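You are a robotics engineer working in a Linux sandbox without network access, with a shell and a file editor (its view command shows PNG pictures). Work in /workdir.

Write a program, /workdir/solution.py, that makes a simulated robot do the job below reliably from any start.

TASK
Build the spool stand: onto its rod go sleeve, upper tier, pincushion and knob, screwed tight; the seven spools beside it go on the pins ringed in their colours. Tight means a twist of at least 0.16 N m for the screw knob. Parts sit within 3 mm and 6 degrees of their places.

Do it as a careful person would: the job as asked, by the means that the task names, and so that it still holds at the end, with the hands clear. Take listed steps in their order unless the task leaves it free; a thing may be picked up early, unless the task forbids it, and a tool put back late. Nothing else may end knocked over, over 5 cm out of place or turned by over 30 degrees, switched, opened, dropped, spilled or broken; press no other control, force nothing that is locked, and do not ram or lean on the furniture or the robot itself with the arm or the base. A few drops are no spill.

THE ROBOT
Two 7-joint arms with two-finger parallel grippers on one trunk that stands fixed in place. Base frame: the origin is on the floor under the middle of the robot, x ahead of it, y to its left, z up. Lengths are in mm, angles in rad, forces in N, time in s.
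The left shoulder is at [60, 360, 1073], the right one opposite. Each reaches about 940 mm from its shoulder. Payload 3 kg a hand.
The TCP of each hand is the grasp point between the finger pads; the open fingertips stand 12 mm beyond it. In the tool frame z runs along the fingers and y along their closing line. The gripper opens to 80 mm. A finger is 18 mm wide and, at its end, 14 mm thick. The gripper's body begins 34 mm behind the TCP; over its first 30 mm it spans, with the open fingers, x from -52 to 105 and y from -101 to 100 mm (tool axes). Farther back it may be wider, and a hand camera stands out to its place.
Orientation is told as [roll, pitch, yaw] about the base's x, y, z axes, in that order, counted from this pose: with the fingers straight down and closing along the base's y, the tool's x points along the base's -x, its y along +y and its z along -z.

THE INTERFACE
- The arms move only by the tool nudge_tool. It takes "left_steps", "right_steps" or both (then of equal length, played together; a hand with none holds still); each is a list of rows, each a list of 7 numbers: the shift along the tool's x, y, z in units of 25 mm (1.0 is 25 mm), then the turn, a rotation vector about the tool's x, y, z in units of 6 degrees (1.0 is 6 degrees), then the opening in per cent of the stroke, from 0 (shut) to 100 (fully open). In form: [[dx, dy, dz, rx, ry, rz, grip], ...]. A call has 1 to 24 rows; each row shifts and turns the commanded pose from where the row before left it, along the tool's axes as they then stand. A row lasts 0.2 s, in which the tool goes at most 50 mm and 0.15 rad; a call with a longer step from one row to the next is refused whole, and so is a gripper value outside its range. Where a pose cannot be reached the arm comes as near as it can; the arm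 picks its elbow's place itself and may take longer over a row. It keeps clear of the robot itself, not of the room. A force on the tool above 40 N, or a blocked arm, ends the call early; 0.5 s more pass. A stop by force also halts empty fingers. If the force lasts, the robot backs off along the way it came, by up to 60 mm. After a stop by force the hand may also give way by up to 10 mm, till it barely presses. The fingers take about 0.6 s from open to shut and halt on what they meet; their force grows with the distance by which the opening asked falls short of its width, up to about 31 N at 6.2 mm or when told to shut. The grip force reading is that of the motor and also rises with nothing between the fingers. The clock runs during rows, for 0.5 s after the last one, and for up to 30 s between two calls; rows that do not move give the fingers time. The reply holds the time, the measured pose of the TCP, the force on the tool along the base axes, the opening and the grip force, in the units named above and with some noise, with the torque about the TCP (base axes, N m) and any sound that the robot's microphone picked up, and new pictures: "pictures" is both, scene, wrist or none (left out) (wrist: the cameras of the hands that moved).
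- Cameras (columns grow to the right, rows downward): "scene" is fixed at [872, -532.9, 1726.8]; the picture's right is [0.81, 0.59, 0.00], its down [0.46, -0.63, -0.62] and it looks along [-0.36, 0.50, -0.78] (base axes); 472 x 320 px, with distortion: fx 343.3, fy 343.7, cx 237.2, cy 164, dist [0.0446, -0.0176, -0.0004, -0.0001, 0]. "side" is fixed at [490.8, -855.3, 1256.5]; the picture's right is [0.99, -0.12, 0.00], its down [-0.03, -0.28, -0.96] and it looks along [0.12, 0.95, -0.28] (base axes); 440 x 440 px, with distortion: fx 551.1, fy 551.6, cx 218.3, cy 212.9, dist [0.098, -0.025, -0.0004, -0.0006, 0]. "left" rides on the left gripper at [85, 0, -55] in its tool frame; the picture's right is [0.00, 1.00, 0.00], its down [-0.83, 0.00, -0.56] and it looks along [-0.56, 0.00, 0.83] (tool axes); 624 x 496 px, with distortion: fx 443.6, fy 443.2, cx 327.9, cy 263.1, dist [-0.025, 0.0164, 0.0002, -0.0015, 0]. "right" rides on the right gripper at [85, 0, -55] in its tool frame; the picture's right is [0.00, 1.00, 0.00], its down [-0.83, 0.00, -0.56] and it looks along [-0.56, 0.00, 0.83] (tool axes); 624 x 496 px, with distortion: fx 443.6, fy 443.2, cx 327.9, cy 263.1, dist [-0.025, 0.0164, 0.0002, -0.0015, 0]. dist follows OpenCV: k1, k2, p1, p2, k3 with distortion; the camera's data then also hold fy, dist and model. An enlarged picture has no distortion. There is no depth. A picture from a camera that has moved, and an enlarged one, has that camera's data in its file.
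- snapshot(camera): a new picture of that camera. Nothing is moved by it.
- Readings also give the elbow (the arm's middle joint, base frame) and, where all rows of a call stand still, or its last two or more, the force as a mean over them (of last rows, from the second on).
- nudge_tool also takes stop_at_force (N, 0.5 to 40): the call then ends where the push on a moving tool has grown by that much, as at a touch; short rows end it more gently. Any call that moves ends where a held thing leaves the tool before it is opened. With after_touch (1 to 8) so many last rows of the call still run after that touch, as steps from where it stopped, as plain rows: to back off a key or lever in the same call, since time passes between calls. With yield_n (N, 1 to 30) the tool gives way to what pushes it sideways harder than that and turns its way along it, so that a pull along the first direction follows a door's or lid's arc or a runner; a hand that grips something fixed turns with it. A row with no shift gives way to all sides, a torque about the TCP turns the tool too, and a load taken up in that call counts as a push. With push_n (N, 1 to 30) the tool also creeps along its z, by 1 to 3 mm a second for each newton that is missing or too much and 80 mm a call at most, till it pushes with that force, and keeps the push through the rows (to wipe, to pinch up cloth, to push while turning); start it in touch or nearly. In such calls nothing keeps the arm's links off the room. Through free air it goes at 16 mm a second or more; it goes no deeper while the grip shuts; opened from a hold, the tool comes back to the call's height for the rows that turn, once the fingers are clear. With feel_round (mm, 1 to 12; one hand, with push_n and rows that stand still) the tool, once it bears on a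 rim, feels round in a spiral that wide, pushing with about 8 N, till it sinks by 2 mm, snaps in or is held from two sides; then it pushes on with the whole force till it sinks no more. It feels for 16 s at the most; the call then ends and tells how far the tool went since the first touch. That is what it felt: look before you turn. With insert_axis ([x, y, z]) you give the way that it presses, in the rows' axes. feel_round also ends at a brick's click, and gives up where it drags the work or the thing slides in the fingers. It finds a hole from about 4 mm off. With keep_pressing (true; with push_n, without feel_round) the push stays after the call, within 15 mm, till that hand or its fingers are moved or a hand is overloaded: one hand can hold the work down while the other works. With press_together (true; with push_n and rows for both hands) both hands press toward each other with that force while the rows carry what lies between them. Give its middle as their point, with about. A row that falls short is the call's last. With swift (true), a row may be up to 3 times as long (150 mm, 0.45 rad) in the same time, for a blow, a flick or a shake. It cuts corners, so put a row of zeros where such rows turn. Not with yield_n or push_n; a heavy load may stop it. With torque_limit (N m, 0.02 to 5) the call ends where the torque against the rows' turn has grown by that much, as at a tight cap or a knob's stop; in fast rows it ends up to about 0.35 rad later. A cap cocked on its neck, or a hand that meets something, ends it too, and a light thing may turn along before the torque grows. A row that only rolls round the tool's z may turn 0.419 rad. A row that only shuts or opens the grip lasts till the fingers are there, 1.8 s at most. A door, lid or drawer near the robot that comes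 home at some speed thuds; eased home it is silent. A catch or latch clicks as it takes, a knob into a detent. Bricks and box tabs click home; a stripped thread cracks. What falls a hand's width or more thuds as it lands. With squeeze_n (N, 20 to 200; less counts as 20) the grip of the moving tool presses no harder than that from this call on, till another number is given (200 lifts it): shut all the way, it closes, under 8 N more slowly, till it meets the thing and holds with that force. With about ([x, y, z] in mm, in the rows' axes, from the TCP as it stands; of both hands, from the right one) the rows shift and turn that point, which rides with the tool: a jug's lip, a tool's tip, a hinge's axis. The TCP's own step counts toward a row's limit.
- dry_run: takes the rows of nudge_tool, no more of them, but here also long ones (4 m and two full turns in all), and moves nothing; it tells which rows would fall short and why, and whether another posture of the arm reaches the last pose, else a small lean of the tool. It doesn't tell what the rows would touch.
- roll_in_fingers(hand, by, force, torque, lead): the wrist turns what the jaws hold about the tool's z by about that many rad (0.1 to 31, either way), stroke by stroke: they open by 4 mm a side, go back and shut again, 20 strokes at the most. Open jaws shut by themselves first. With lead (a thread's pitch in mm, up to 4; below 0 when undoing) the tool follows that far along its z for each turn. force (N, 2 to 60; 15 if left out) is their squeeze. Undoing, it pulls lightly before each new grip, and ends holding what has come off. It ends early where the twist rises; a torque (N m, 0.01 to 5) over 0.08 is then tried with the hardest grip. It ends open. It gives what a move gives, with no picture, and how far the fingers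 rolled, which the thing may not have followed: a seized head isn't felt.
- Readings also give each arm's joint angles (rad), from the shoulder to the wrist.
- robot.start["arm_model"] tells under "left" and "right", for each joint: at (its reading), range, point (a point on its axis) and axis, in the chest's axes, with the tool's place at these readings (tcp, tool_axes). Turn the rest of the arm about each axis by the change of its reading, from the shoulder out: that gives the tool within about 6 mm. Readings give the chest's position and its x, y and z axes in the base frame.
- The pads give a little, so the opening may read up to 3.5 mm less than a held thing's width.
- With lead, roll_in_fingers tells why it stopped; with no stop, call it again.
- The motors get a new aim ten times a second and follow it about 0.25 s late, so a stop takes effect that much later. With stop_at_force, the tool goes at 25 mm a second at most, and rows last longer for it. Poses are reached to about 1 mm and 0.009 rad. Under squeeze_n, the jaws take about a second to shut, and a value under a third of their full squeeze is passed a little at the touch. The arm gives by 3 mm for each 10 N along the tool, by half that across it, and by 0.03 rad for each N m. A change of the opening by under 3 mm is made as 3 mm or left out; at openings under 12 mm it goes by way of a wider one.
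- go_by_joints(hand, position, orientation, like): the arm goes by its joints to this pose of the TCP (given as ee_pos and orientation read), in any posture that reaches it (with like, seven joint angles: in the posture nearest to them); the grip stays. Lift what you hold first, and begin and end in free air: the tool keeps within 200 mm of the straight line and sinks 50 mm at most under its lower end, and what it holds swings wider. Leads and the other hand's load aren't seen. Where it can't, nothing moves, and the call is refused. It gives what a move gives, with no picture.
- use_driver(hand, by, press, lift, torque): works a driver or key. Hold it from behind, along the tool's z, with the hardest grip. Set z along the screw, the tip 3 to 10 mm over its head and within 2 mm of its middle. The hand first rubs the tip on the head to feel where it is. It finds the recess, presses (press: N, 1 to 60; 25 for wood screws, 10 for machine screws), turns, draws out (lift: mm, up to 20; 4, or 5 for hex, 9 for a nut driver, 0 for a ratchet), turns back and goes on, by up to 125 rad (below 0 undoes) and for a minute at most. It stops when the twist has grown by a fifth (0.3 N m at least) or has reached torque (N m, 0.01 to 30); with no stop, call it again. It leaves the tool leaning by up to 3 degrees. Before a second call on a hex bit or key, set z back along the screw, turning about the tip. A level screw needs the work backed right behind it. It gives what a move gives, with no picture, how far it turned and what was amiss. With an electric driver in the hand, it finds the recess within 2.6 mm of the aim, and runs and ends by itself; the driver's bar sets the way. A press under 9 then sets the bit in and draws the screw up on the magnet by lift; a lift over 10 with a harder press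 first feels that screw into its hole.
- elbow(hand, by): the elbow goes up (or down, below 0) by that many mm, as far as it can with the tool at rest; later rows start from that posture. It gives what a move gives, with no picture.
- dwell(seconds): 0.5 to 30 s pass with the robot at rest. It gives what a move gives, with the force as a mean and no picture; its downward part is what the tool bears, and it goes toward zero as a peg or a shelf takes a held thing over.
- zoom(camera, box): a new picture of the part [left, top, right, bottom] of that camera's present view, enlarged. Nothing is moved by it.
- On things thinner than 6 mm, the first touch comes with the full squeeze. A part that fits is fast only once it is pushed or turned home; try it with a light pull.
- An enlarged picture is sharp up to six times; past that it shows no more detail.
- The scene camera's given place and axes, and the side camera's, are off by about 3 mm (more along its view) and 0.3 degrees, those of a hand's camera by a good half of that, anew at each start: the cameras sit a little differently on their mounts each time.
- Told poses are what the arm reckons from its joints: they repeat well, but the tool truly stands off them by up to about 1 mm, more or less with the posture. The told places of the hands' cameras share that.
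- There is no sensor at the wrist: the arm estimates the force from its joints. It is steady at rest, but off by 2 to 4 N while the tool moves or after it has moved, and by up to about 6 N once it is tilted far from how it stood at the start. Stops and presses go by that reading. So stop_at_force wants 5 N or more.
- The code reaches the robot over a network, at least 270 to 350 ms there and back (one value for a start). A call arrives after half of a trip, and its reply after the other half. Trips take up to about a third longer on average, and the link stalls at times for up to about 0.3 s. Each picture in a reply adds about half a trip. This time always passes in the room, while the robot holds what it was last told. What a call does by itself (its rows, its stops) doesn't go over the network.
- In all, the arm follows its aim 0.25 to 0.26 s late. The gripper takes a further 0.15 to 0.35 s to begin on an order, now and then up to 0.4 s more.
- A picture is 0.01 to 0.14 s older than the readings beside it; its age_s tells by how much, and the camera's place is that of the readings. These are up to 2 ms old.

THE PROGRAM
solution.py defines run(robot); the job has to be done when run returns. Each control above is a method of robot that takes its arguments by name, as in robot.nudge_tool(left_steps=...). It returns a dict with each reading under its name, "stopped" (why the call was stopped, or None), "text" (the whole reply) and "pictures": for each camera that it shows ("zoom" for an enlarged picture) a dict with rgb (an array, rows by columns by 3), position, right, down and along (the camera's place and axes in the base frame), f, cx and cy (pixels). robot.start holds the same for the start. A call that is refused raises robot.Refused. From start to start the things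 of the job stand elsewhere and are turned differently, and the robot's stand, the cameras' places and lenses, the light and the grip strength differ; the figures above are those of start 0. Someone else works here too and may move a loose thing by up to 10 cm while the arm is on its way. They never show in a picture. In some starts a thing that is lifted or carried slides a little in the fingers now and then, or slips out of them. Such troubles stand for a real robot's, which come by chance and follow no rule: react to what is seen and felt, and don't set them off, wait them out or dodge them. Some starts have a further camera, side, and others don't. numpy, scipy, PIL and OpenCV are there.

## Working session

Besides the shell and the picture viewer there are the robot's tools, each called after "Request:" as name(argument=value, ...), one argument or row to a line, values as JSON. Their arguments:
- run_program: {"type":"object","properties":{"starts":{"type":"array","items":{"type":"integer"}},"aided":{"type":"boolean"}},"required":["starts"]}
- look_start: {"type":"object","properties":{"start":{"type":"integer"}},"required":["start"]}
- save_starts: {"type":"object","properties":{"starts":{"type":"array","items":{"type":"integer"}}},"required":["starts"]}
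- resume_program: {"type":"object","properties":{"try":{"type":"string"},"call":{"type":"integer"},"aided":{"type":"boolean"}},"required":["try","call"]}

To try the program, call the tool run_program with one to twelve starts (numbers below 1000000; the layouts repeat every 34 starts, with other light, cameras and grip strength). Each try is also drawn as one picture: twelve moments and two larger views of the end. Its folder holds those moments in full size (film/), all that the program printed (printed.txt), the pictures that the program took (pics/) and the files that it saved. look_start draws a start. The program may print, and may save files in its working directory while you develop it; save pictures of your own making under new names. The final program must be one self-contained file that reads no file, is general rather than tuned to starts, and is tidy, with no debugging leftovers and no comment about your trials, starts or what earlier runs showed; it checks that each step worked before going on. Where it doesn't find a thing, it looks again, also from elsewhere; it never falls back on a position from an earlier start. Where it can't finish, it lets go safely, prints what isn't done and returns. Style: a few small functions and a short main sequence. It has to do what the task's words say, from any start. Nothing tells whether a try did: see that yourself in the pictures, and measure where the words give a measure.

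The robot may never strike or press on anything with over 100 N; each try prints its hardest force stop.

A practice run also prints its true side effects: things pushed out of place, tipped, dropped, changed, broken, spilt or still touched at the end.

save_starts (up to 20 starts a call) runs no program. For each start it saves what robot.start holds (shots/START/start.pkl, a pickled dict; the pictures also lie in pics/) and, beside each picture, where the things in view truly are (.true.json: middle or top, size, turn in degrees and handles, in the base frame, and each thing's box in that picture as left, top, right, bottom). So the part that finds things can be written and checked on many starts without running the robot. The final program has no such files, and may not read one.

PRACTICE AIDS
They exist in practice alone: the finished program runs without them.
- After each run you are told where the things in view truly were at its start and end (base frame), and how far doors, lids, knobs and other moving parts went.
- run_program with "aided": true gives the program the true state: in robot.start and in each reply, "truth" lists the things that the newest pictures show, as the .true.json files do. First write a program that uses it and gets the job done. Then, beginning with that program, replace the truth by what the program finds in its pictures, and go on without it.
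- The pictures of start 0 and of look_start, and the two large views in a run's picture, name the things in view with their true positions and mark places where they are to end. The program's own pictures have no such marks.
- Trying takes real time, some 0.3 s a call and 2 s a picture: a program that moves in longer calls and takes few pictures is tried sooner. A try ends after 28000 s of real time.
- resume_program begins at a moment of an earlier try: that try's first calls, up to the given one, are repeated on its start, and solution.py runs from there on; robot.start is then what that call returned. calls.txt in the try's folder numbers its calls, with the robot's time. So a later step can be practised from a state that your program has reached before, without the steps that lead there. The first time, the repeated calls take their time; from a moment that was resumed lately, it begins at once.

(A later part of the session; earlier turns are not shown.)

Request:
run_program(
  starts=[104,106,107,108,111,112,116,118,122,124,129,131],
  aided=true,
)

```text
start 104: the program ran to its end; ended at 1375 s after 510 calls; force stops 0; side effects: none; picture: runs/023_start104/film.png
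truly, at the start (base frame, mm): spool stand base middle [642.0, -71.0, 996.0], turned 83.0 degrees; brass sleeve middle [868.0, -73.0, 937.0], turned 48.0 degrees; upper tier middle [610.0, -246.0, 940.0], turned -90.0 degrees; pincushion middle [690.0, -439.0, 921.0], turned -148.0 degrees; red cotton spool middle [633.0, 185.0, 932.0], turned -161.0 degrees; blue cotton spool middle [714.0, 49.0, 932.0], turned 58.0 degrees; yellow cotton spool middle [657.0, 314.0, 932.0], turned 65.0 degrees; white cotton spool middle [828.0, 5.0, 932.0], turned -88.0 degrees; green cotton spool middle [650.0, 253.0, 932.0], turned 155.0 degrees; orange cotton spool middle [694.0, 107.0, 932.0], turned -174.0 degrees; purple cotton spool middle [834.0, 134.0, 932.0], turned -142.0 degrees; screw knob middle [794.0, -235.0, 919.0], turned 40.0 degrees; bobbin winder crank middle [825.0, 280.0, 961.0], turned to 0.0 degrees (shut 0.0, open 360.0); vacuum pump knob middle [920.0, 30.0, 1103.0], slid to -0.0 (shut 0.0, open 42.0); vacuum treat jar lid middle [918.0, 30.0, 1035.0], turned to -0.0 degrees (shut 0.0, open 100.0)
truly, at the end (base frame, mm): spool stand base middle [642.0, -71.0, 996.0], turned 83.0 degrees; brass sleeve middle [642.0, -71.0, 961.0], turned 130.0 degrees; upper tier middle [642.0, -71.0, 1018.0], turned -43.0 degrees; pincushion middle [642.0, -70.0, 1059.0], turned -148.0 degrees; red cotton spool middle [613.0, -34.0, 956.0], turned -152.0 degrees; blue cotton spool middle [605.0, -100.0, 956.0], turned 117.0 degrees; yellow cotton spool middle [671.0, -109.0, 956.0], turned 110.0 degrees; white cotton spool middle [680.0, -42.0, 956.0], turned 136.0 degrees; green cotton spool middle [668.0, -44.0, 1018.0], turned -161.0 degrees; orange cotton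 spool middle [605.0, -62.0, 1018.0], turned 3.0 degrees; purple cotton spool middle [653.0, -108.0, 1018.0], turned -82.0 degrees; screw knob middle [642.0, -71.0, 1080.0], turned 40.0 degrees
truly, parts that move: bobbin winder crank turns from 0 (shut) to 360 (open) degrees: 0 at the start, 0 to 0 on the way, 0 at the end; vacuum pump knob slides from 0 (shut) to 42 (open) mm: -0 at the start, -0 to -0 on the way, -0 at the end; vacuum treat jar lid turns from 0 (shut) to 100 (open) degrees: -0 at the start, -0 to -0 on the way, -0 at the end; winder bobbin cup turns from 0 (shut) to 360 (open) degrees: 0 at the start, 0 to 0 on the way, 0 at the end; vacuum release button slides from 0 (shut) to 3 (open) mm: -0 at the start, -0 to -0 on the way, -0 at the end; tester contact slides from 0 (shut) to 22 (open) mm: -0 at the start, -0 to -0 on the way, -0 at the end; thread drawer slides from 0 (shut) to 361 (open) mm: 0 at the start, 0 to 0 on the way, 0 at the end; stud press lever turns from 0 (shut) to 42 (open) degrees: -0 at the start, -0 to -0 on the way, -0 at the end
Setback: the fingers missed the red spool
Setback: stopped in row 7 (left hand): the held thing left the tool; the commanded pose is now the measured on
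Setback: stopped in row 8 (right hand): the held thing left the tool; the commanded pose is now the measured o
The stand is built and its knob is tight.
END calls 510 time 1374.3 cpu 162

start 106: the program ran to its end; ended at 1476 s after 554 calls; force stops 0; side effects: none; picture: runs/023_start106/film.png
truly, at the start (base frame, mm): spool stand base middle [724.0, 31.0, 996.0], turned -121.0 degrees; brass sleeve middle [585.0, -164.0, 937.0], turned 2.0 degrees; upper tier middle [715.0, -135.0, 940.0], turned -90.0 degrees; pincushion middle [655.0, -268.0, 921.0], turned 87.0 degrees; red cotton spool middle [584.0, 209.0, 932.0], turned 38.0 degrees; blue cotton spool middle [674.0, 167.0, 932.0], turned -178.0 degrees; yellow cotton spool middle [640.0, 302.0, 932.0], turned 128.0 degrees; white cotton spool middle [788.0, 194.0, 932.0], turned -73.0 degrees; green cotton spool middle [739.0, 400.0, 932.0], turned -119.0 degrees; orange cotton spool middle [588.0, 36.0, 932.0], turned 46.0 degrees; purple cotton spool middle [662.0, 233.0, 932.0], turned -21.0 degrees; screw knob middle [591.0, -314.0, 919.0], turned 82.0 degrees; tester contact middle [860.0, -166.0, 943.0], slid to -0.0 (shut 0.0, open 22.0); thread reel middle [870.0, -280.0, 936.0], turned -90.0 degrees; vacuum pump knob middle [920.0, 130.0, 1103.0], slid to -0.0 (shut 0.0, open 42.0); cell tester middle [880.0, -130.0, 926.0], turned -90.0 degrees
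truly, at the end (base frame, mm): spool stand base middle [723.0, 30.0, 996.0], turned -123.0 degrees; brass sleeve middle [723.0, 31.0, 961.0], turned -7.0 degrees; upper tier middle [722.0, 30.0, 1018.0], turned -138.0 degrees; pincushion middle [723.0, 30.0, 1059.0], turned 92.0 degrees; red cotton spool middle [733.0, -16.0, 956.0], turned 58.0 degrees; blue cotton spool middle [769.0, 40.0, 956.0], turned 179.0 degrees; yellow cotton spool middle [713.0, 76.0, 956.0], turned 126.0 degrees; white cotton spool middle [677.0, 21.0, 956.0], turned -66.0 degrees; green cotton spool middle [748.0, 2.0, 1018.0], turned -91.0 degrees; orange cotton spool middle [734.0, 66.0, 1018.0], turned 74.0 degrees; purple cotton spool middle [685.0, 22.0, 1018.0], turned -23.0 degrees; screw knob middle [723.0, 30.0, 1080.0], turned 72.0 degrees
truly, parts that move: tester contact slides from 0 (shut) to 22 (open) mm: -0 at the start, -0 to -0 on the way, -0 at the end; vacuum pump knob slides from 0 (shut) to 42 (open) mm: -0 at the start, -0 to -0 on the way, -0 at the end; bobbin winder crank turns from 0 (shut) to 360 (open) degrees: 0 at the start, 0 to 0 on the way, 0 at the end; winder bobbin cup turns from 0 (shut) to 360 (open) degrees: 0 at the start, 0 to 0 on the way, 0 at the end; vacuum treat jar lid turns from 0 (shut) to 100 (open) degrees: -0 at the start, -0 to -0 on the way, -0 at the end; vacuum release button slides from 0 (shut) to 3 (open) mm: -0 at the start, -0 to -0 on the way, -0 at the end; stud press lever turns from 0 (shut) to 42 (open) degrees: -0 at the start, -0 to -0 on the way, -0 at the end; thread drawer slides from 0 (shut) to 361 (open) mm: 0 at the start, 0 to 0 on the way, 0 at the end
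Setback: the sleeve does not go onto its seat
Setback: the white spool seems to have been moved
Setback: the white spool seems to have been moved
Setback: stopped in row 7 (left hand): the held thing left the tool; the commanded pose is now the measured on
The stand is built and its knob is tight.
END calls 554 time 1475.5 cpu 153

start 107: the program ran to its end; ended at 1256 s after 466 calls; force stops 0; side effects: none; picture: runs/023_start107/film.png
truly, at the start (base frame, mm): spool stand base middle [777.0, -75.0, 996.0], turned 178.0 degrees; brass sleeve middle [663.0, -85.0, 937.0], turned 171.0 degrees; upper tier middle [623.0, -224.0, 940.0], turned 2.0 degrees; pincushion middle [745.0, -249.0, 921.0], turned 114.0 degrees; red cotton spool middle [635.0, 11.0, 932.0], turned 12.0 degrees; blue cotton spool middle [807.0, 35.0, 932.0], turned 32.0 degrees; yellow cotton spool middle [629.0, 256.0, 932.0], turned -96.0 degrees; white cotton spool middle [756.0, 101.0, 932.0], turned -116.0 degrees; green cotton spool middle [812.0, 160.0, 932.0], turned 159.0 degrees; orange cotton spool middle [574.0, -10.0, 932.0], turned 11.0 degrees; purple cotton spool middle [654.0, 74.0, 932.0], turned 70.0 degrees; screw knob middle [602.0, -127.0, 919.0], turned 48.0 degrees; bobbin winder crank middle [825.0, 280.0, 961.0], turned to 0.0 degrees (shut 0.0, open 360.0)
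truly, at the end (base frame, mm): spool stand base middle [736.0, -72.0, 996.0], turned -163.0 degrees; brass sleeve middle [736.0, -72.0, 961.0], turned -170.0 degrees; upper tier middle [736.0, -72.0, 1018.0], turned -39.0 degrees; pincushion middle [736.0, -72.0, 1059.0], turned 111.0 degrees; red cotton spool middle [714.0, -114.0, 956.0], turned 12.0 degrees; blue cotton spool middle [777.0, -95.0, 956.0], turned 149.0 degrees; yellow cotton spool middle [758.0, -31.0, 956.0], turned -22.0 degrees; white cotton spool middle [695.0, -51.0, 956.0], turned -105.0 degrees; green cotton spool middle [759.0, -43.0, 1018.0], turned 51.0 degrees; orange cotton spool middle [699.0, -66.0, 1018.0], turned 8.0 degrees; purple cotton spool middle [749.0, -107.0, 1018.0], turned 19.0 degrees; screw knob middle [736.0, -72.0, 1080.0], turned 46.0 degrees
truly, parts that move: bobbin winder crank turns from 0 (shut) to 360 (open) degrees: 0 at the start, 0 to 0 on the way, 0 at the end; vacuum pump knob slides from 0 (shut) to 42 (open) mm: -0 at the start, -0 to -0 on the way, -0 at the end; vacuum treat jar lid turns from 0 (shut) to 100 (open) degrees: -0 at the start, -0 to -0 on the way, -0 at the end; winder bobbin cup turns from 0 (shut) to 360 (open) degrees: 0 at the start, 0 to 0 on the way, 0 at the end; vacuum release button slides from 0 (shut) to 3 (open) mm: -0 at the start, -0 to -0 on the way, -0 at the end; tester contact slides from 0 (shut) to 22 (open) mm: -0 at the start, -0 to -0 on the way, -0 at the end; thread drawer slides from 0 (shut) to 361 (open) mm: 0 at the start, 0 to 0 on the way, 0 at the end
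Setback: the sleeve does not go onto its seat
Setback: stopped in row 5 (left hand): the held thing left the tool; the commanded pose is now the measured on
The stand is built and its knob is tight.
END calls 466 time 1255.1 cpu 165

start 108: the program ran to its end; ended at 1147 s after 420 calls; force stops 0; side effects: none; picture: runs/023_start108/film.png
truly, at the start (base frame, mm): spool stand base middle [725.0, -118.0, 996.0], turned 90.0 degrees; brass sleeve middle [595.0, -268.0, 937.0], turned 112.0 degrees; upper tier middle [694.0, -268.0, 940.0], turned 95.0 degrees; pincushion middle [547.0, -16.0, 921.0], turned 5.0 degrees; red cotton spool middle [665.0, 111.0, 932.0], turned 88.0 degrees; blue cotton spool middle [774.0, -15.0, 932.0], turned 166.0 degrees; yellow cotton spool middle [633.0, 58.0, 932.0], turned -164.0 degrees; white cotton spool middle [865.0, -101.0, 932.0], turned -16.0 degrees; green cotton spool middle [748.0, 134.0, 932.0], turned -171.0 degrees; orange cotton spool middle [591.0, -122.0, 932.0], turned 102.0 degrees; purple cotton spool middle [713.0, 15.0, 932.0], turned 129.0 degrees; screw knob middle [629.0, -422.0, 919.0], turned 158.0 degrees; bobbin winder crank middle [825.0, 280.0, 961.0], turned to 0.0 degrees (shut 0.0, open 360.0); vacuum pump knob middle [920.0, 30.0, 1103.0], slid to -0.0 (shut 0.0, open 42.0)
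truly, at the end (base frame, mm): spool stand base middle [725.0, -118.0, 996.0], turned 88.0 degrees; brass sleeve middle [725.0, -117.0, 961.0], turned 111.0 degrees; upper tier middle [725.0, -118.0, 1018.0], turned 75.0 degrees; pincushion middle [726.0, -118.0, 1059.0], turned 3.0 degrees; red cotton spool middle [693.0, -84.0, 956.0], turned 92.0 degrees; blue cotton spool middle [692.0, -150.0, 956.0], turned 128.0 degrees; yellow cotton spool middle [758.0, -152.0, 956.0], turned -91.0 degrees; white cotton spool middle [760.0, -85.0, 956.0], turned -84.0 degrees; green cotton spool middle [688.0, -108.0, 1018.0], turned -176.0 degrees; orange cotton spool middle [735.0, -155.0, 1018.0], turned 73.0 degrees; purple cotton spool middle [752.0, -91.0, 1018.0], turned 119.0 degrees; screw knob middle [725.0, -118.0, 1080.0], turned 158.0 degrees
truly, parts that move: bobbin winder crank turns from 0 (shut) to 360 (open) degrees: 0 at the start, 0 to 0 on the way, 0 at the end; vacuum pump knob slides from 0 (shut) to 42 (open) mm: -0 at the start, -0 to -0 on the way, -0 at the end; winder bobbin cup turns from 0 (shut) to 360 (open) degrees: 0 at the start, 0 to 0 on the way, 0 at the end; vacuum treat jar lid turns from 0 (shut) to 100 (open) degrees: -0 at the start, -0 to -0 on the way, -0 at the end; vacuum release button slides from 0 (shut) to 3 (open) mm: -0 at the start, -0 to -0 on the way, -0 at the end; tester contact slides from 0 (shut) to 22 (open) mm: -0 at the start, -0 to -0 on the way, -0 at the end; thread drawer slides from 0 (shut) to 361 (open) mm: -0 at the start, -0 to -0 on the way, -0 at the end
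Setback: the fingers missed the green spool
The stand is built and its knob is tight.
END calls 420 time 1145.9 cpu 100

start 111: the program ran to its end; ended at 1049 s after 373 calls; force stops 0; side effects: none; picture: runs/023_start111/film.png
truly, at the start (base frame, mm): spool stand base middle [803.0, -115.0, 996.0], turned -160.0 degrees; brass sleeve middle [633.0, -423.0, 937.0], turned -48.0 degrees; upper tier middle [791.0, -308.0, 940.0], turned 91.0 degrees; pincushion middle [639.0, -232.0, 921.0], turned 91.0 degrees; red cotton spool middle [642.0, -8.0, 932.0], turned 89.0 degrees; blue cotton spool middle [711.0, 6.0, 932.0], turned -179.0 degrees; yellow cotton spool middle [639.0, 175.0, 932.0], turned 163.0 degrees; white cotton spool middle [830.0, 61.0, 932.0], turned 177.0 degrees; green cotton spool middle [677.0, 106.0, 932.0], turned -132.0 degrees; orange cotton spool middle [632.0, -68.0, 932.0], turned 2.0 degrees; purple cotton spool middle [740.0, 86.0, 932.0], turned 169.0 degrees; screw knob middle [669.0, -348.0, 919.0], turned 44.0 degrees; bobbin winder crank middle [875.0, 230.0, 961.0], turned to 0.0 degrees (shut 0.0, open 360.0); tester contact middle [910.0, -316.0, 943.0], slid to -0.0 (shut 0.0, open 22.0); thread reel middle [920.0, -430.0, 936.0], turned -90.0 degrees; vacuum pump knob middle [970.0, -20.0, 1103.0], slid to -0.0 (shut 0.0, open 42.0)
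truly, at the end (base frame, mm): spool stand base middle [763.0, -131.0, 996.0], turned -173.0 degrees; brass sleeve middle [763.0, -131.0, 961.0], turned -66.0 degrees; upper tier middle [763.0, -132.0, 1018.0], turned 80.0 degrees; pincushion middle [763.0, -132.0, 1059.0], turned 92.0 degrees; red cotton spool middle [734.0, -168.0, 956.0], turned 56.0 degrees; blue cotton spool middle [800.0, -160.0, 956.0], turned -78.0 degrees; yellow cotton spool middle [792.0, -95.0, 956.0], turned 93.0 degrees; white cotton spool middle [727.0, -103.0, 956.0], turned 158.0 degrees; green cotton spool middle [726.0, -124.0, 1018.0], turned -135.0 degrees; orange cotton spool middle [776.0, -167.0, 1018.0], turned -17.0 degrees; purple cotton spool middle [787.0, -103.0, 1018.0], turned -162.0 degrees; screw knob middle [763.0, -131.0, 1080.0], turned 27.0 degrees
truly, parts that move: bobbin winder crank turns from 0 (shut) to 360 (open) degrees: 0 at the start, 0 to 0 on the way, 0 at the end; tester contact slides from 0 (shut) to 22 (open) mm: -0 at the start, -0 to -0 on the way, -0 at the end; vacuum pump knob slides from 0 (shut) to 42 (open) mm: -0 at the start, -0 to -0 on the way, -0 at the end; winder bobbin cup turns from 0 (shut) to 360 (open) degrees: 0 at the start, 0 to 0 on the way, 0 at the end; vacuum treat jar lid turns from 0 (shut) to 100 (open) degrees: -0 at the start, -0 to -0 on the way, -0 at the end; vacuum release button slides from 0 (shut) to 3 (open) mm: -0 at the start, -0 to -0 on the way, -0 at the end; thread drawer slides from 0 (shut) to 361 (open) mm: 0 at the start, 0 to 0 on the way, 0 at the end
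The stand is built and its knob is tight.
END calls 373 time 1048.7 cpu 66

start 112: the program ran to its end; ended at 1111 s after 421 calls; force stops 0; side effects: none; picture: runs/023_start112/film.png
truly, at the start (base frame, mm): spool stand base middle [707.0, 38.0, 996.0], turned -85.0 degrees; brass sleeve middle [603.0, 37.0, 937.0], turned 180.0 degrees; upper tier middle [649.0, -139.0, 940.0], turned -109.0 degrees; pincushion middle [668.0, -266.0, 921.0], turned 69.0 degrees; red cotton spool middle [652.0, 263.0, 932.0], turned -90.0 degrees; blue cotton spool middle [823.0, 135.0, 932.0], turned 49.0 degrees; yellow cotton spool middle [579.0, 291.0, 932.0], turned 83.0 degrees; white cotton spool middle [922.0, 233.0, 932.0], turned 117.0 degrees; green cotton spool middle [682.0, 353.0, 932.0], turned -64.0 degrees; orange cotton spool middle [638.0, 150.0, 932.0], turned -135.0 degrees; purple cotton spool middle [796.0, 258.0, 932.0], turned -167.0 degrees; screw knob middle [562.0, 90.0, 919.0], turned 85.0 degrees; bobbin winder crank middle [825.0, 380.0, 961.0], turned to 0.0 degrees (shut 0.0, open 360.0); tester contact middle [860.0, -166.0, 943.0], slid to -0.0 (shut 0.0, open 22.0); thread reel middle [870.0, -280.0, 936.0], turned -90.0 degrees; winder bobbin cup middle [895.0, 345.0, 958.0], turned to 0.0 degrees (shut 0.0, open 360.0)
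truly, at the end (base frame, mm): spool stand base middle [707.0, 39.0, 996.0], turned -86.0 degrees; brass sleeve middle [707.0, 38.0, 961.0], turned -166.0 degrees; upper tier middle [707.0, 39.0, 1018.0], turned -146.0 degrees; pincushion middle [707.0, 39.0, 1059.0], turned 69.0 degrees; red cotton spool middle [743.0, 8.0, 956.0], turned -45.0 degrees; blue cotton spool middle [738.0, 74.0, 956.0], turned 25.0 degrees; yellow cotton spool middle [672.0, 70.0, 956.0], turned 55.0 degrees; white cotton spool middle [676.0, 4.0, 956.0], turned 153.0 degrees; green cotton spool middle [728.0, 7.0, 1018.0], turned 7.0 degrees; orange cotton spool middle [724.0, 73.0, 1018.0], turned -61.0 degrees; purple cotton spool middle [670.0, 36.0, 1018.0], turned -169.0 degrees; screw knob middle [707.0, 39.0, 1080.0], turned 82.0 degrees
truly, parts that move: bobbin winder crank turns from 0 (shut) to 360 (open) degrees: 0 at the start, 0 to 0 on the way, 0 at the end; tester contact slides from 0 (shut) to 22 (open) mm: -0 at the start, -0 to -0 on the way, -0 at the end; winder bobbin cup turns from 0 (shut) to 360 (open) degrees: 0 at the start, 0 to 0 on the way, 0 at the end; vacuum pump knob slides from 0 (shut) to 42 (open) mm: -0 at the start, -0 to -0 on the way, -0 at the end; vacuum treat jar lid turns from 0 (shut) to 100 (open) degrees: -0 at the start, -0 to -0 on the way, -0 at the end; vacuum release button slides from 0 (shut) to 3 (open) mm: -0 at the start, -0 to -0 on the way, -0 at the end; stud press lever turns from 0 (shut) to 42 (open) degrees: -0 at the start, -0 to -0 on the way, -0 at the end; thread drawer slides from 0 (shut) to 361 (open) mm: 0 at the start, 0 to 0 on the way, 0 at the end
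Setback: stopped in row 7 (left hand): the held thing left the tool; the commanded pose is now the measured on
The stand is built and its knob is tight.
END calls 421 time 1110.1 cpu 87

start 116: the program ran to its end; ended at 1227 s after 459 calls; force stops 0; side effects: none; picture: runs/023_start116/film.png
truly, at the start (base frame, mm): spool stand base middle [779.0, -12.0, 996.0], turned -1.0 degrees; brass sleeve middle [659.0, -292.0, 937.0], turned 167.0 degrees; upper tier middle [776.0, -258.0, 940.0], turned 101.0 degrees; pincushion middle [663.0, -161.0, 921.0], turned -2.0 degrees; red cotton spool middle [636.0, 183.0, 932.0], turned -80.0 degrees; blue cotton spool middle [659.0, 4.0, 932.0], turned -170.0 degrees; yellow cotton spool middle [641.0, 318.0, 932.0], turned 164.0 degrees; white cotton spool middle [789.0, 113.0, 932.0], turned -126.0 degrees; green cotton spool middle [700.0, 202.0, 932.0], turned -28.0 degrees; orange cotton spool middle [716.0, 108.0, 932.0], turned 158.0 degrees; purple cotton spool middle [826.0, 219.0, 932.0], turned 101.0 degrees; screw knob middle [765.0, -126.0, 919.0], turned -69.0 degrees; bobbin winder crank middle [875.0, 330.0, 961.0], turned to 0.0 degrees (shut 0.0, open 360.0); tester contact middle [910.0, -216.0, 943.0], slid to -0.0 (shut 0.0, open 22.0); winder bobbin cup middle [945.0, 295.0, 958.0], turned to 0.0 degrees (shut 0.0, open 360.0); cell tester middle [930.0, -180.0, 926.0], turned -90.0 degrees
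truly, at the end (base frame, mm): spool stand base middle [739.0, -35.0, 996.0], turned -4.0 degrees; brass sleeve middle [739.0, -35.0, 961.0], turned 165.0 degrees; upper tier middle [739.0, -35.0, 1018.0], turned 93.0 degrees; pincushion middle [739.0, -34.0, 1059.0], turned -5.0 degrees; red cotton spool middle [774.0, -4.0, 956.0], turned -128.0 degrees; blue cotton spool middle [708.0, 0.0, 956.0], turned 165.0 degrees; yellow cotton spool middle [704.0, -66.0, 956.0], turned 163.0 degrees; white cotton spool middle [770.0, -69.0, 956.0], turned -61.0 degrees; green cotton spool middle [701.0, -37.0, 1018.0], turned -31.0 degrees; orange cotton spool middle [760.0, -67.0, 1018.0], turned -77.0 degrees; purple cotton spool middle [756.0, -1.0, 1018.0], turned -27.0 degrees; screw knob middle [739.0, -35.0, 1080.0], turned -139.0 degrees
truly, parts that move: bobbin winder crank turns from 0 (shut) to 360 (open) degrees: 0 at the start, 0 to 0 on the way, 0 at the end; tester contact slides from 0 (shut) to 22 (open) mm: -0 at the start, -0 to -0 on the way, -0 at the end; winder bobbin cup turns from 0 (shut) to 360 (open) degrees: 0 at the start, 0 to 0 on the way, 0 at the end; vacuum pump knob slides from 0 (shut) to 42 (open) mm: -0 at the start, -0 to -0 on the way, -0 at the end; vacuum treat jar lid turns from 0 (shut) to 100 (open) degrees: -0 at the start, -0 to -0 on the way, -0 at the end; vacuum release button slides from 0 (shut) to 3 (open) mm: -0 at the start, -0 to -0 on the way, -0 at the end; thread drawer slides from 0 (shut) to 361 (open) mm: 0 at the start, 0 to 0 on the way, 0 at the end
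Setback: stopped in row 7 (left hand): the held thing left the tool; the commanded pose is now the measured on
The stand is built and its knob is tight.
END calls 459 time 1226.0 cpu 103

start 118: the program ran to its end; ended at 1193 s after 440 calls; force stops 0; side effects: none; picture: runs/023_start118/film.png
truly, at the start (base frame, mm): spool stand base middle [750.0, -34.0, 996.0], turned -87.0 degrees; brass sleeve middle [725.0, -375.0, 937.0], turned 16.0 degrees; upper tier middle [771.0, -208.0, 940.0], turned -106.0 degrees; pincushion middle [629.0, -158.0, 921.0], turned -140.0 degrees; red cotton spool middle [703.0, 189.0, 932.0], turned 162.0 degrees; blue cotton spool middle [766.0, 134.0, 932.0], turned -174.0 degrees; yellow cotton spool middle [767.0, 187.0, 932.0], turned 77.0 degrees; white cotton spool middle [834.0, 241.0, 932.0], turned -34.0 degrees; green cotton spool middle [816.0, 355.0, 932.0], turned -133.0 degrees; orange cotton spool middle [633.0, 66.0, 932.0], turned -156.0 degrees; purple cotton spool middle [726.0, 260.0, 932.0], turned -24.0 degrees; screw knob middle [895.0, -67.0, 919.0], turned 168.0 degrees; tester contact middle [910.0, -216.0, 943.0], slid to -0.0 (shut 0.0, open 22.0); thread reel middle [920.0, -330.0, 936.0], turned -90.0 degrees; press stud middle [915.0, -375.0, 918.0], turned -90.0 degrees; press stud middle [915.0, -405.0, 918.0], turned -90.0 degrees
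truly, at the end (base frame, mm): spool stand base middle [711.0, -12.0, 996.0], turned -86.0 degrees; brass sleeve middle [712.0, -12.0, 961.0], turned 16.0 degrees; upper tier middle [711.0, -12.0, 1018.0], turned -150.0 degrees; pincushion middle [711.0, -12.0, 1059.0], turned -140.0 degrees; red cotton spool middle [747.0, -43.0, 956.0], turned -116.0 degrees; blue cotton spool middle [741.0, 24.0, 956.0], turned 170.0 degrees; yellow cotton spool middle [676.0, 19.0, 956.0], turned 85.0 degrees; white cotton spool middle [681.0, -48.0, 956.0], turned -35.0 degrees; green cotton spool middle [730.0, -45.0, 1018.0], turned -147.0 degrees; orange cotton spool middle [730.0, 21.0, 1018.0], turned 175.0 degrees; purple cotton spool middle [674.0, -12.0, 1018.0], turned -23.0 degrees; screw knob middle [711.0, -12.0, 1080.0], turned 166.0 degrees
truly, parts that move: tester contact slides from 0 (shut) to 22 (open) mm: -0 at the start, -0 to -0 on the way, -0 at the end; bobbin winder crank turns from 0 (shut) to 360 (open) degrees: 0 at the start, 0 to 0 on the way, 0 at the end; vacuum pump knob slides from 0 (shut) to 42 (open) mm: -0 at the start, -0 to -0 on the way, -0 at the end; vacuum treat jar lid turns from 0 (shut) to 100 (open) degrees: -0 at the start, -0 to -0 on the way, -0 at the end; vacuum release button slides from 0 (shut) to 3 (open) mm: -0 at the start, -0 to -0 on the way, -0 at the end; stud press lever turns from 0 (shut) to 42 (open) degrees: -0 at the start, -0 to -0 on the way, -0 at the end; winder bobbin cup turns from 0 (shut) to 360 (open) degrees: 0 at the start, 0 to 0 on the way, 0 at the end; thread drawer slides from 0 (shut) to 361 (open) mm: 0 at the start, 0 to 0 on the way, 0 at the end
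Setback: the fingers missed the purple spool
The stand is built and its knob is tight.
END calls 440 time 1192.8 cpu 109

start 122: the program ran to its end; ended at 1082 s after 399 calls; force stops 0; side effects: none; picture: runs/023_start122/film.png
truly, at the start (base frame, mm): spool stand base middle [725.0, -122.0, 996.0], turned -2.0 degrees; brass sleeve middle [864.0, -185.0, 937.0], turned 5.0 degrees; upper tier middle [746.0, -272.0, 940.0], turned -84.0 degrees; pincushion middle [628.0, -295.0, 921.0], turned -92.0 degrees; red cotton spool middle [637.0, 83.0, 932.0], turned 168.0 degrees; blue cotton spool middle [853.0, -129.0, 932.0], turned 20.0 degrees; yellow cotton spool middle [800.0, 244.0, 932.0], turned 135.0 degrees; white cotton spool middle [801.0, 88.0, 932.0], turned 86.0 degrees; green cotton spool middle [908.0, 96.0, 932.0], turned 130.0 degrees; orange cotton spool middle [654.0, 12.0, 932.0], turned 158.0 degrees; purple cotton spool middle [742.0, 32.0, 932.0], turned 94.0 degrees; screw knob middle [731.0, -395.0, 919.0], turned 75.0 degrees; bobbin winder crank middle [875.0, 230.0, 961.0], turned to 0.0 degrees (shut 0.0, open 360.0); tester contact middle [910.0, -316.0, 943.0], slid to -0.0 (shut 0.0, open 22.0)
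truly, at the end (base frame, mm): spool stand base middle [725.0, -122.0, 996.0], turned -4.0 degrees; brass sleeve middle [726.0, -122.0, 961.0], turned 18.0 degrees; upper tier middle [725.0, -121.0, 1018.0], turned -159.0 degrees; pincushion middle [725.0, -121.0, 1059.0], turned -94.0 degrees; red cotton spool middle [761.0, -91.0, 956.0], turned 86.0 degrees; blue cotton spool middle [694.0, -86.0, 956.0], turned -34.0 degrees; yellow cotton spool middle [690.0, -153.0, 956.0], turned 133.0 degrees; white cotton spool middle [756.0, -158.0, 956.0], turned 175.0 degrees; green cotton spool middle [739.0, -157.0, 1018.0], turned 84.0 degrees; orange cotton spool middle [749.0, -92.0, 1018.0], turned -137.0 degrees; purple cotton spool middle [687.0, -116.0, 1018.0], turned 121.0 degrees; screw knob middle [725.0, -122.0, 1080.0], turned 73.0 degrees
truly, parts that move: bobbin winder crank turns from 0 (shut) to 360 (open) degrees: 0 at the start, 0 to 0 on the way, 0 at the end; tester contact slides from 0 (shut) to 22 (open) mm: -0 at the start, -0 to -0 on the way, -0 at the end; vacuum pump knob slides from 0 (shut) to 42 (open) mm: -0 at the start, -0 to -0 on the way, -0 at the end; vacuum treat jar lid turns from 0 (shut) to 100 (open) degrees: -0 at the start, -0 to -0 on the way, -0 at the end; winder bobbin cup turns from 0 (shut) to 360 (open) degrees: 0 at the start, 0 to 0 on the way, 0 at the end; vacuum release button slides from 0 (shut) to 3 (open) mm: -0 at the start, -0 to -0 on the way, -0 at the end; thread drawer slides from 0 (shut) to 361 (open) mm: 0 at the start, 0 to 0 on the way, 0 at the end
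The stand is built and its knob is tight.
END calls 399 time 1080.8 cpu 52

start 124: the program ran to its end; ended at 1609 s after 607 calls; force stops 0; side effects: none; picture: runs/023_start124/film.png
truly, at the start (base frame, mm): spool stand base middle [780.0, -133.0, 996.0], turned -171.0 degrees; brass sleeve middle [676.0, -331.0, 937.0], turned -91.0 degrees; upper tier middle [765.0, -285.0, 940.0], turned -90.0 degrees; pincushion middle [639.0, -161.0, 921.0], turned -3.0 degrees; red cotton spool middle [645.0, 56.0, 932.0], turned 88.0 degrees; blue cotton spool middle [642.0, -86.0, 932.0], turned 171.0 degrees; yellow cotton spool middle [619.0, 188.0, 932.0], turned -108.0 degrees; white cotton spool middle [740.0, 10.0, 932.0], turned 19.0 degrees; green cotton spool middle [878.0, 113.0, 932.0], turned -85.0 degrees; orange cotton spool middle [680.0, -15.0, 932.0], turned 179.0 degrees; purple cotton spool middle [769.0, 94.0, 932.0], turned 173.0 degrees; screw knob middle [770.0, -433.0, 919.0], turned -2.0 degrees; bobbin winder crank middle [875.0, 230.0, 961.0], turned to 0.0 degrees (shut 0.0, open 360.0); tester contact middle [910.0, -316.0, 943.0], slid to -0.0 (shut 0.0, open 22.0); cell tester middle [930.0, -280.0, 926.0], turned -90.0 degrees; thread reel middle [920.0, -430.0, 936.0], turned -90.0 degrees
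truly, at the end (base frame, mm): spool stand base middle [781.0, -134.0, 996.0], turned -173.0 degrees; brass sleeve middle [781.0, -134.0, 961.0], turned -88.0 degrees; upper tier middle [781.0, -134.0, 1018.0], turned -158.0 degrees; pincushion middle [781.0, -134.0, 1059.0], turned -8.0 degrees; red cotton spool middle [753.0, -172.0, 956.0], turned 94.0 degrees; blue cotton spool middle [818.0, -162.0, 956.0], turned -91.0 degrees; yellow cotton spool middle [809.0, -97.0, 956.0], turned -120.0 degrees; white cotton spool middle [743.0, -106.0, 956.0], turned 27.0 degrees; green cotton spool middle [795.0, -168.0, 1018.0], turned -109.0 degrees; orange cotton spool middle [804.0, -104.0, 1018.0], turned 176.0 degrees; purple cotton spool middle [743.0, -128.0, 1018.0], turned 37.0 degrees; screw knob middle [781.0, -134.0, 1080.0], turned -15.0 degrees
truly, parts that move: bobbin winder crank turns from 0 (shut) to 360 (open) degrees: 0 at the start, 0 to 0 on the way, 0 at the end; tester contact slides from 0 (shut) to 22 (open) mm: -0 at the start, -0 to -0 on the way, -0 at the end; vacuum pump knob slides from 0 (shut) to 42 (open) mm: -0 at the start, -0 to -0 on the way, -0 at the end; vacuum treat jar lid turns from 0 (shut) to 100 (open) degrees: -0 at the start, -0 to -0 on the way, -0 at the end; vacuum release button slides from 0 (shut) to 3 (open) mm: -0 at the start, -0 to -0 on the way, -0 at the end; thread drawer slides from 0 (shut) to 361 (open) mm: 0 at the start, 0 to 0 on the way, 0 at the end; winder bobbin cup turns from 0 (shut) to 360 (open) degrees: 0 at the start, 0 to 0 on the way, 0 at the end; button drawer slides from 0 (shut) to 361 (open) mm: 0 at the start, 0 to 0 on the way, 0 at the end
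Setback: the base seems to have been moved
Setback: the base seems to have been moved
Setback: stopped in row 3 (left hand): the held thing left the tool; the commanded pose is now the measured on
Setback: stopped in row 5 (right hand): the held thing left the tool; the commanded pose is now the measured o
The stand is built and its knob is tight.
END calls 607 time 1608.6 cpu 180

start 129: the program ran to its end; ended at 1554 s after 573 calls; force stops 0; side effects: none; picture: runs/023_start129/film.png
truly, at the start (base frame, mm): spool stand base middle [753.0, -125.0, 996.0], turned -104.0 degrees; brass sleeve middle [618.0, -203.0, 937.0], turned 123.0 degrees; upper tier middle [712.0, -292.0, 940.0], turned -97.0 degrees; pincushion middle [713.0, -435.0, 921.0], turned 10.0 degrees; red cotton spool middle [607.0, 136.0, 932.0], turned 81.0 degrees; blue cotton spool middle [871.0, -129.0, 932.0], turned 5.0 degrees; yellow cotton spool middle [669.0, 140.0, 932.0], turned 149.0 degrees; white cotton spool middle [817.0, 24.0, 932.0], turned 52.0 degrees; green cotton spool middle [818.0, 154.0, 932.0], turned -52.0 degrees; orange cotton spool middle [632.0, 58.0, 932.0], turned 168.0 degrees; purple cotton spool middle [710.0, 37.0, 932.0], turned 119.0 degrees; screw knob middle [621.0, -103.0, 919.0], turned 11.0 degrees; bobbin winder crank middle [875.0, 230.0, 961.0], turned to 0.0 degrees (shut 0.0, open 360.0); vacuum pump knob middle [970.0, -20.0, 1103.0], slid to -0.0 (shut 0.0, open 42.0); tester contact middle [910.0, -316.0, 943.0], slid to -0.0 (shut 0.0, open 22.0); vacuum treat jar lid middle [968.0, -20.0, 1035.0], turned to -0.0 degrees (shut 0.0, open 100.0)
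truly, at the end (base frame, mm): spool stand base middle [753.0, -126.0, 996.0], turned -105.0 degrees; brass sleeve middle [753.0, -125.0, 961.0], turned 117.0 degrees; upper tier middle [754.0, -126.0, 1018.0], turned -43.0 degrees; pincushion middle [754.0, -126.0, 1059.0], turned 9.0 degrees; red cotton spool middle [777.0, -166.0, 956.0], turned 135.0 degrees; blue cotton spool middle [794.0, -102.0, 956.0], turned -11.0 degrees; yellow cotton spool middle [729.0, -85.0, 956.0], turned 133.0 degrees; white cotton spool middle [713.0, -149.0, 956.0], turned 51.0 degrees; green cotton spool middle [780.0, -98.0, 1018.0], turned -105.0 degrees; orange cotton spool middle [717.0, -118.0, 1018.0], turned 170.0 degrees; purple cotton spool middle [764.0, -162.0, 1018.0], turned 66.0 degrees; screw knob middle [753.0, -126.0, 1080.0], turned 11.0 degrees
truly, parts that move: bobbin winder crank turns from 0 (shut) to 360 (open) degrees: 0 at the start, 0 to 0 on the way, 0 at the end; vacuum pump knob slides from 0 (shut) to 42 (open) mm: -0 at the start, -0 to -0 on the way, -0 at the end; tester contact slides from 0 (shut) to 22 (open) mm: -0 at the start, -0 to -0 on the way, -0 at the end; vacuum treat jar lid turns from 0 (shut) to 100 (open) degrees: -0 at the start, -0 to -0 on the way, -0 at the end; winder bobbin cup turns from 0 (shut) to 360 (open) degrees: 0 at the start, 0 to 0 on the way, 0 at the end; vacuum release button slides from 0 (shut) to 3 (open) mm: -0 at the start, -0 to -0 on the way, -0 at the end; thread drawer slides from 0 (shut) to 361 (open) mm: 0 at the start, 0 to 0 on the way, 0 at the end
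Setback: the tier seems to have been moved
Setback: the tier seems to have been moved
Setback: the pincushion seems to have been moved
Setback: the pincushion seems to have been moved
The stand is built and its knob is tight.
END calls 573 time 1552.8 cpu 167

start 131: the program ran to its end; ended at 1256 s after 444 calls; force stops 0; side effects: none; picture: runs/023_start131/film.png
truly, at the start (base frame, mm): spool stand base middle [753.0, 29.0, 996.0], turned -91.0 degrees; brass sleeve middle [657.0, -38.0, 937.0], turned 74.0 degrees; upper tier middle [735.0, -243.0, 940.0], turned -112.0 degrees; pincushion middle [615.0, 39.0, 921.0], turned -144.0 degrees; red cotton spool middle [684.0, 194.0, 932.0], turned 55.0 degrees; blue cotton spool middle [693.0, 137.0, 932.0], turned 120.0 degrees; yellow cotton spool middle [752.0, 251.0, 932.0], turned 52.0 degrees; white cotton spool middle [764.0, 160.0, 932.0], turned -159.0 degrees; green cotton spool middle [818.0, 241.0, 932.0], turned -125.0 degrees; orange cotton spool middle [600.0, 158.0, 932.0], turned 23.0 degrees; purple cotton spool middle [676.0, 277.0, 932.0], turned -58.0 degrees; screw knob middle [886.0, -34.0, 919.0], turned -60.0 degrees
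truly, at the end (base frame, mm): spool stand base middle [708.0, 45.0, 996.0], turned -101.0 degrees; brass sleeve middle [708.0, 44.0, 961.0], turned 79.0 degrees; upper tier middle [709.0, 44.0, 1018.0], turned -143.0 degrees; pincushion middle [708.0, 44.0, 1059.0], turned -129.0 degrees; red cotton spool middle [734.0, 5.0, 956.0], turned 80.0 degrees; blue cotton spool middle [747.0, 71.0, 956.0], turned 113.0 degrees; yellow cotton spool middle [682.0, 83.0, 956.0], turned 51.0 degrees; white cotton spool middle [669.0, 18.0, 956.0], turned -79.0 degrees; green cotton spool middle [731.0, 14.0, 1018.0], turned -148.0 degrees; orange cotton spool middle [724.0, 78.0, 1018.0], turned 83.0 degrees; purple cotton spool middle [671.0, 40.0, 1018.0], turned -59.0 degrees; screw knob middle [708.0, 45.0, 1080.0], turned -111.0 degrees
truly, parts that move: bobbin winder crank turns from 0 (shut) to 360 (open) degrees: 0 at the start, 0 to 0 on the way, 0 at the end; vacuum pump knob slides from 0 (shut) to 42 (open) mm: -0 at the start, -0 to -0 on the way, -0 at the end; vacuum treat jar lid turns from 0 (shut) to 100 (open) degrees: -0 at the start, -0 to -0 on the way, -0 at the end; vacuum release button slides from 0 (shut) to 3 (open) mm: -0 at the start, -0 to -0 on the way, -0 at the end; tester contact slides from 0 (shut) to 22 (open) mm: -0 at the start, -0 to -0 on the way, -0 at the end; thread drawer slides from 0 (shut) to 361 (open) mm: 0 at the start, 0 to 0 on the way, 0 at the end; winder bobbin cup turns from 0 (shut) to 360 (open) degrees: 0 at the start, 0 to 0 on the way, 0 at the end; button drawer slides from 0 (shut) to 361 (open) mm: 0 at the start, 0 to 0 on the way, 0 at the end
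The stand is built and its knob is tight.
END calls 444 time 1255.7 cpu 116
```

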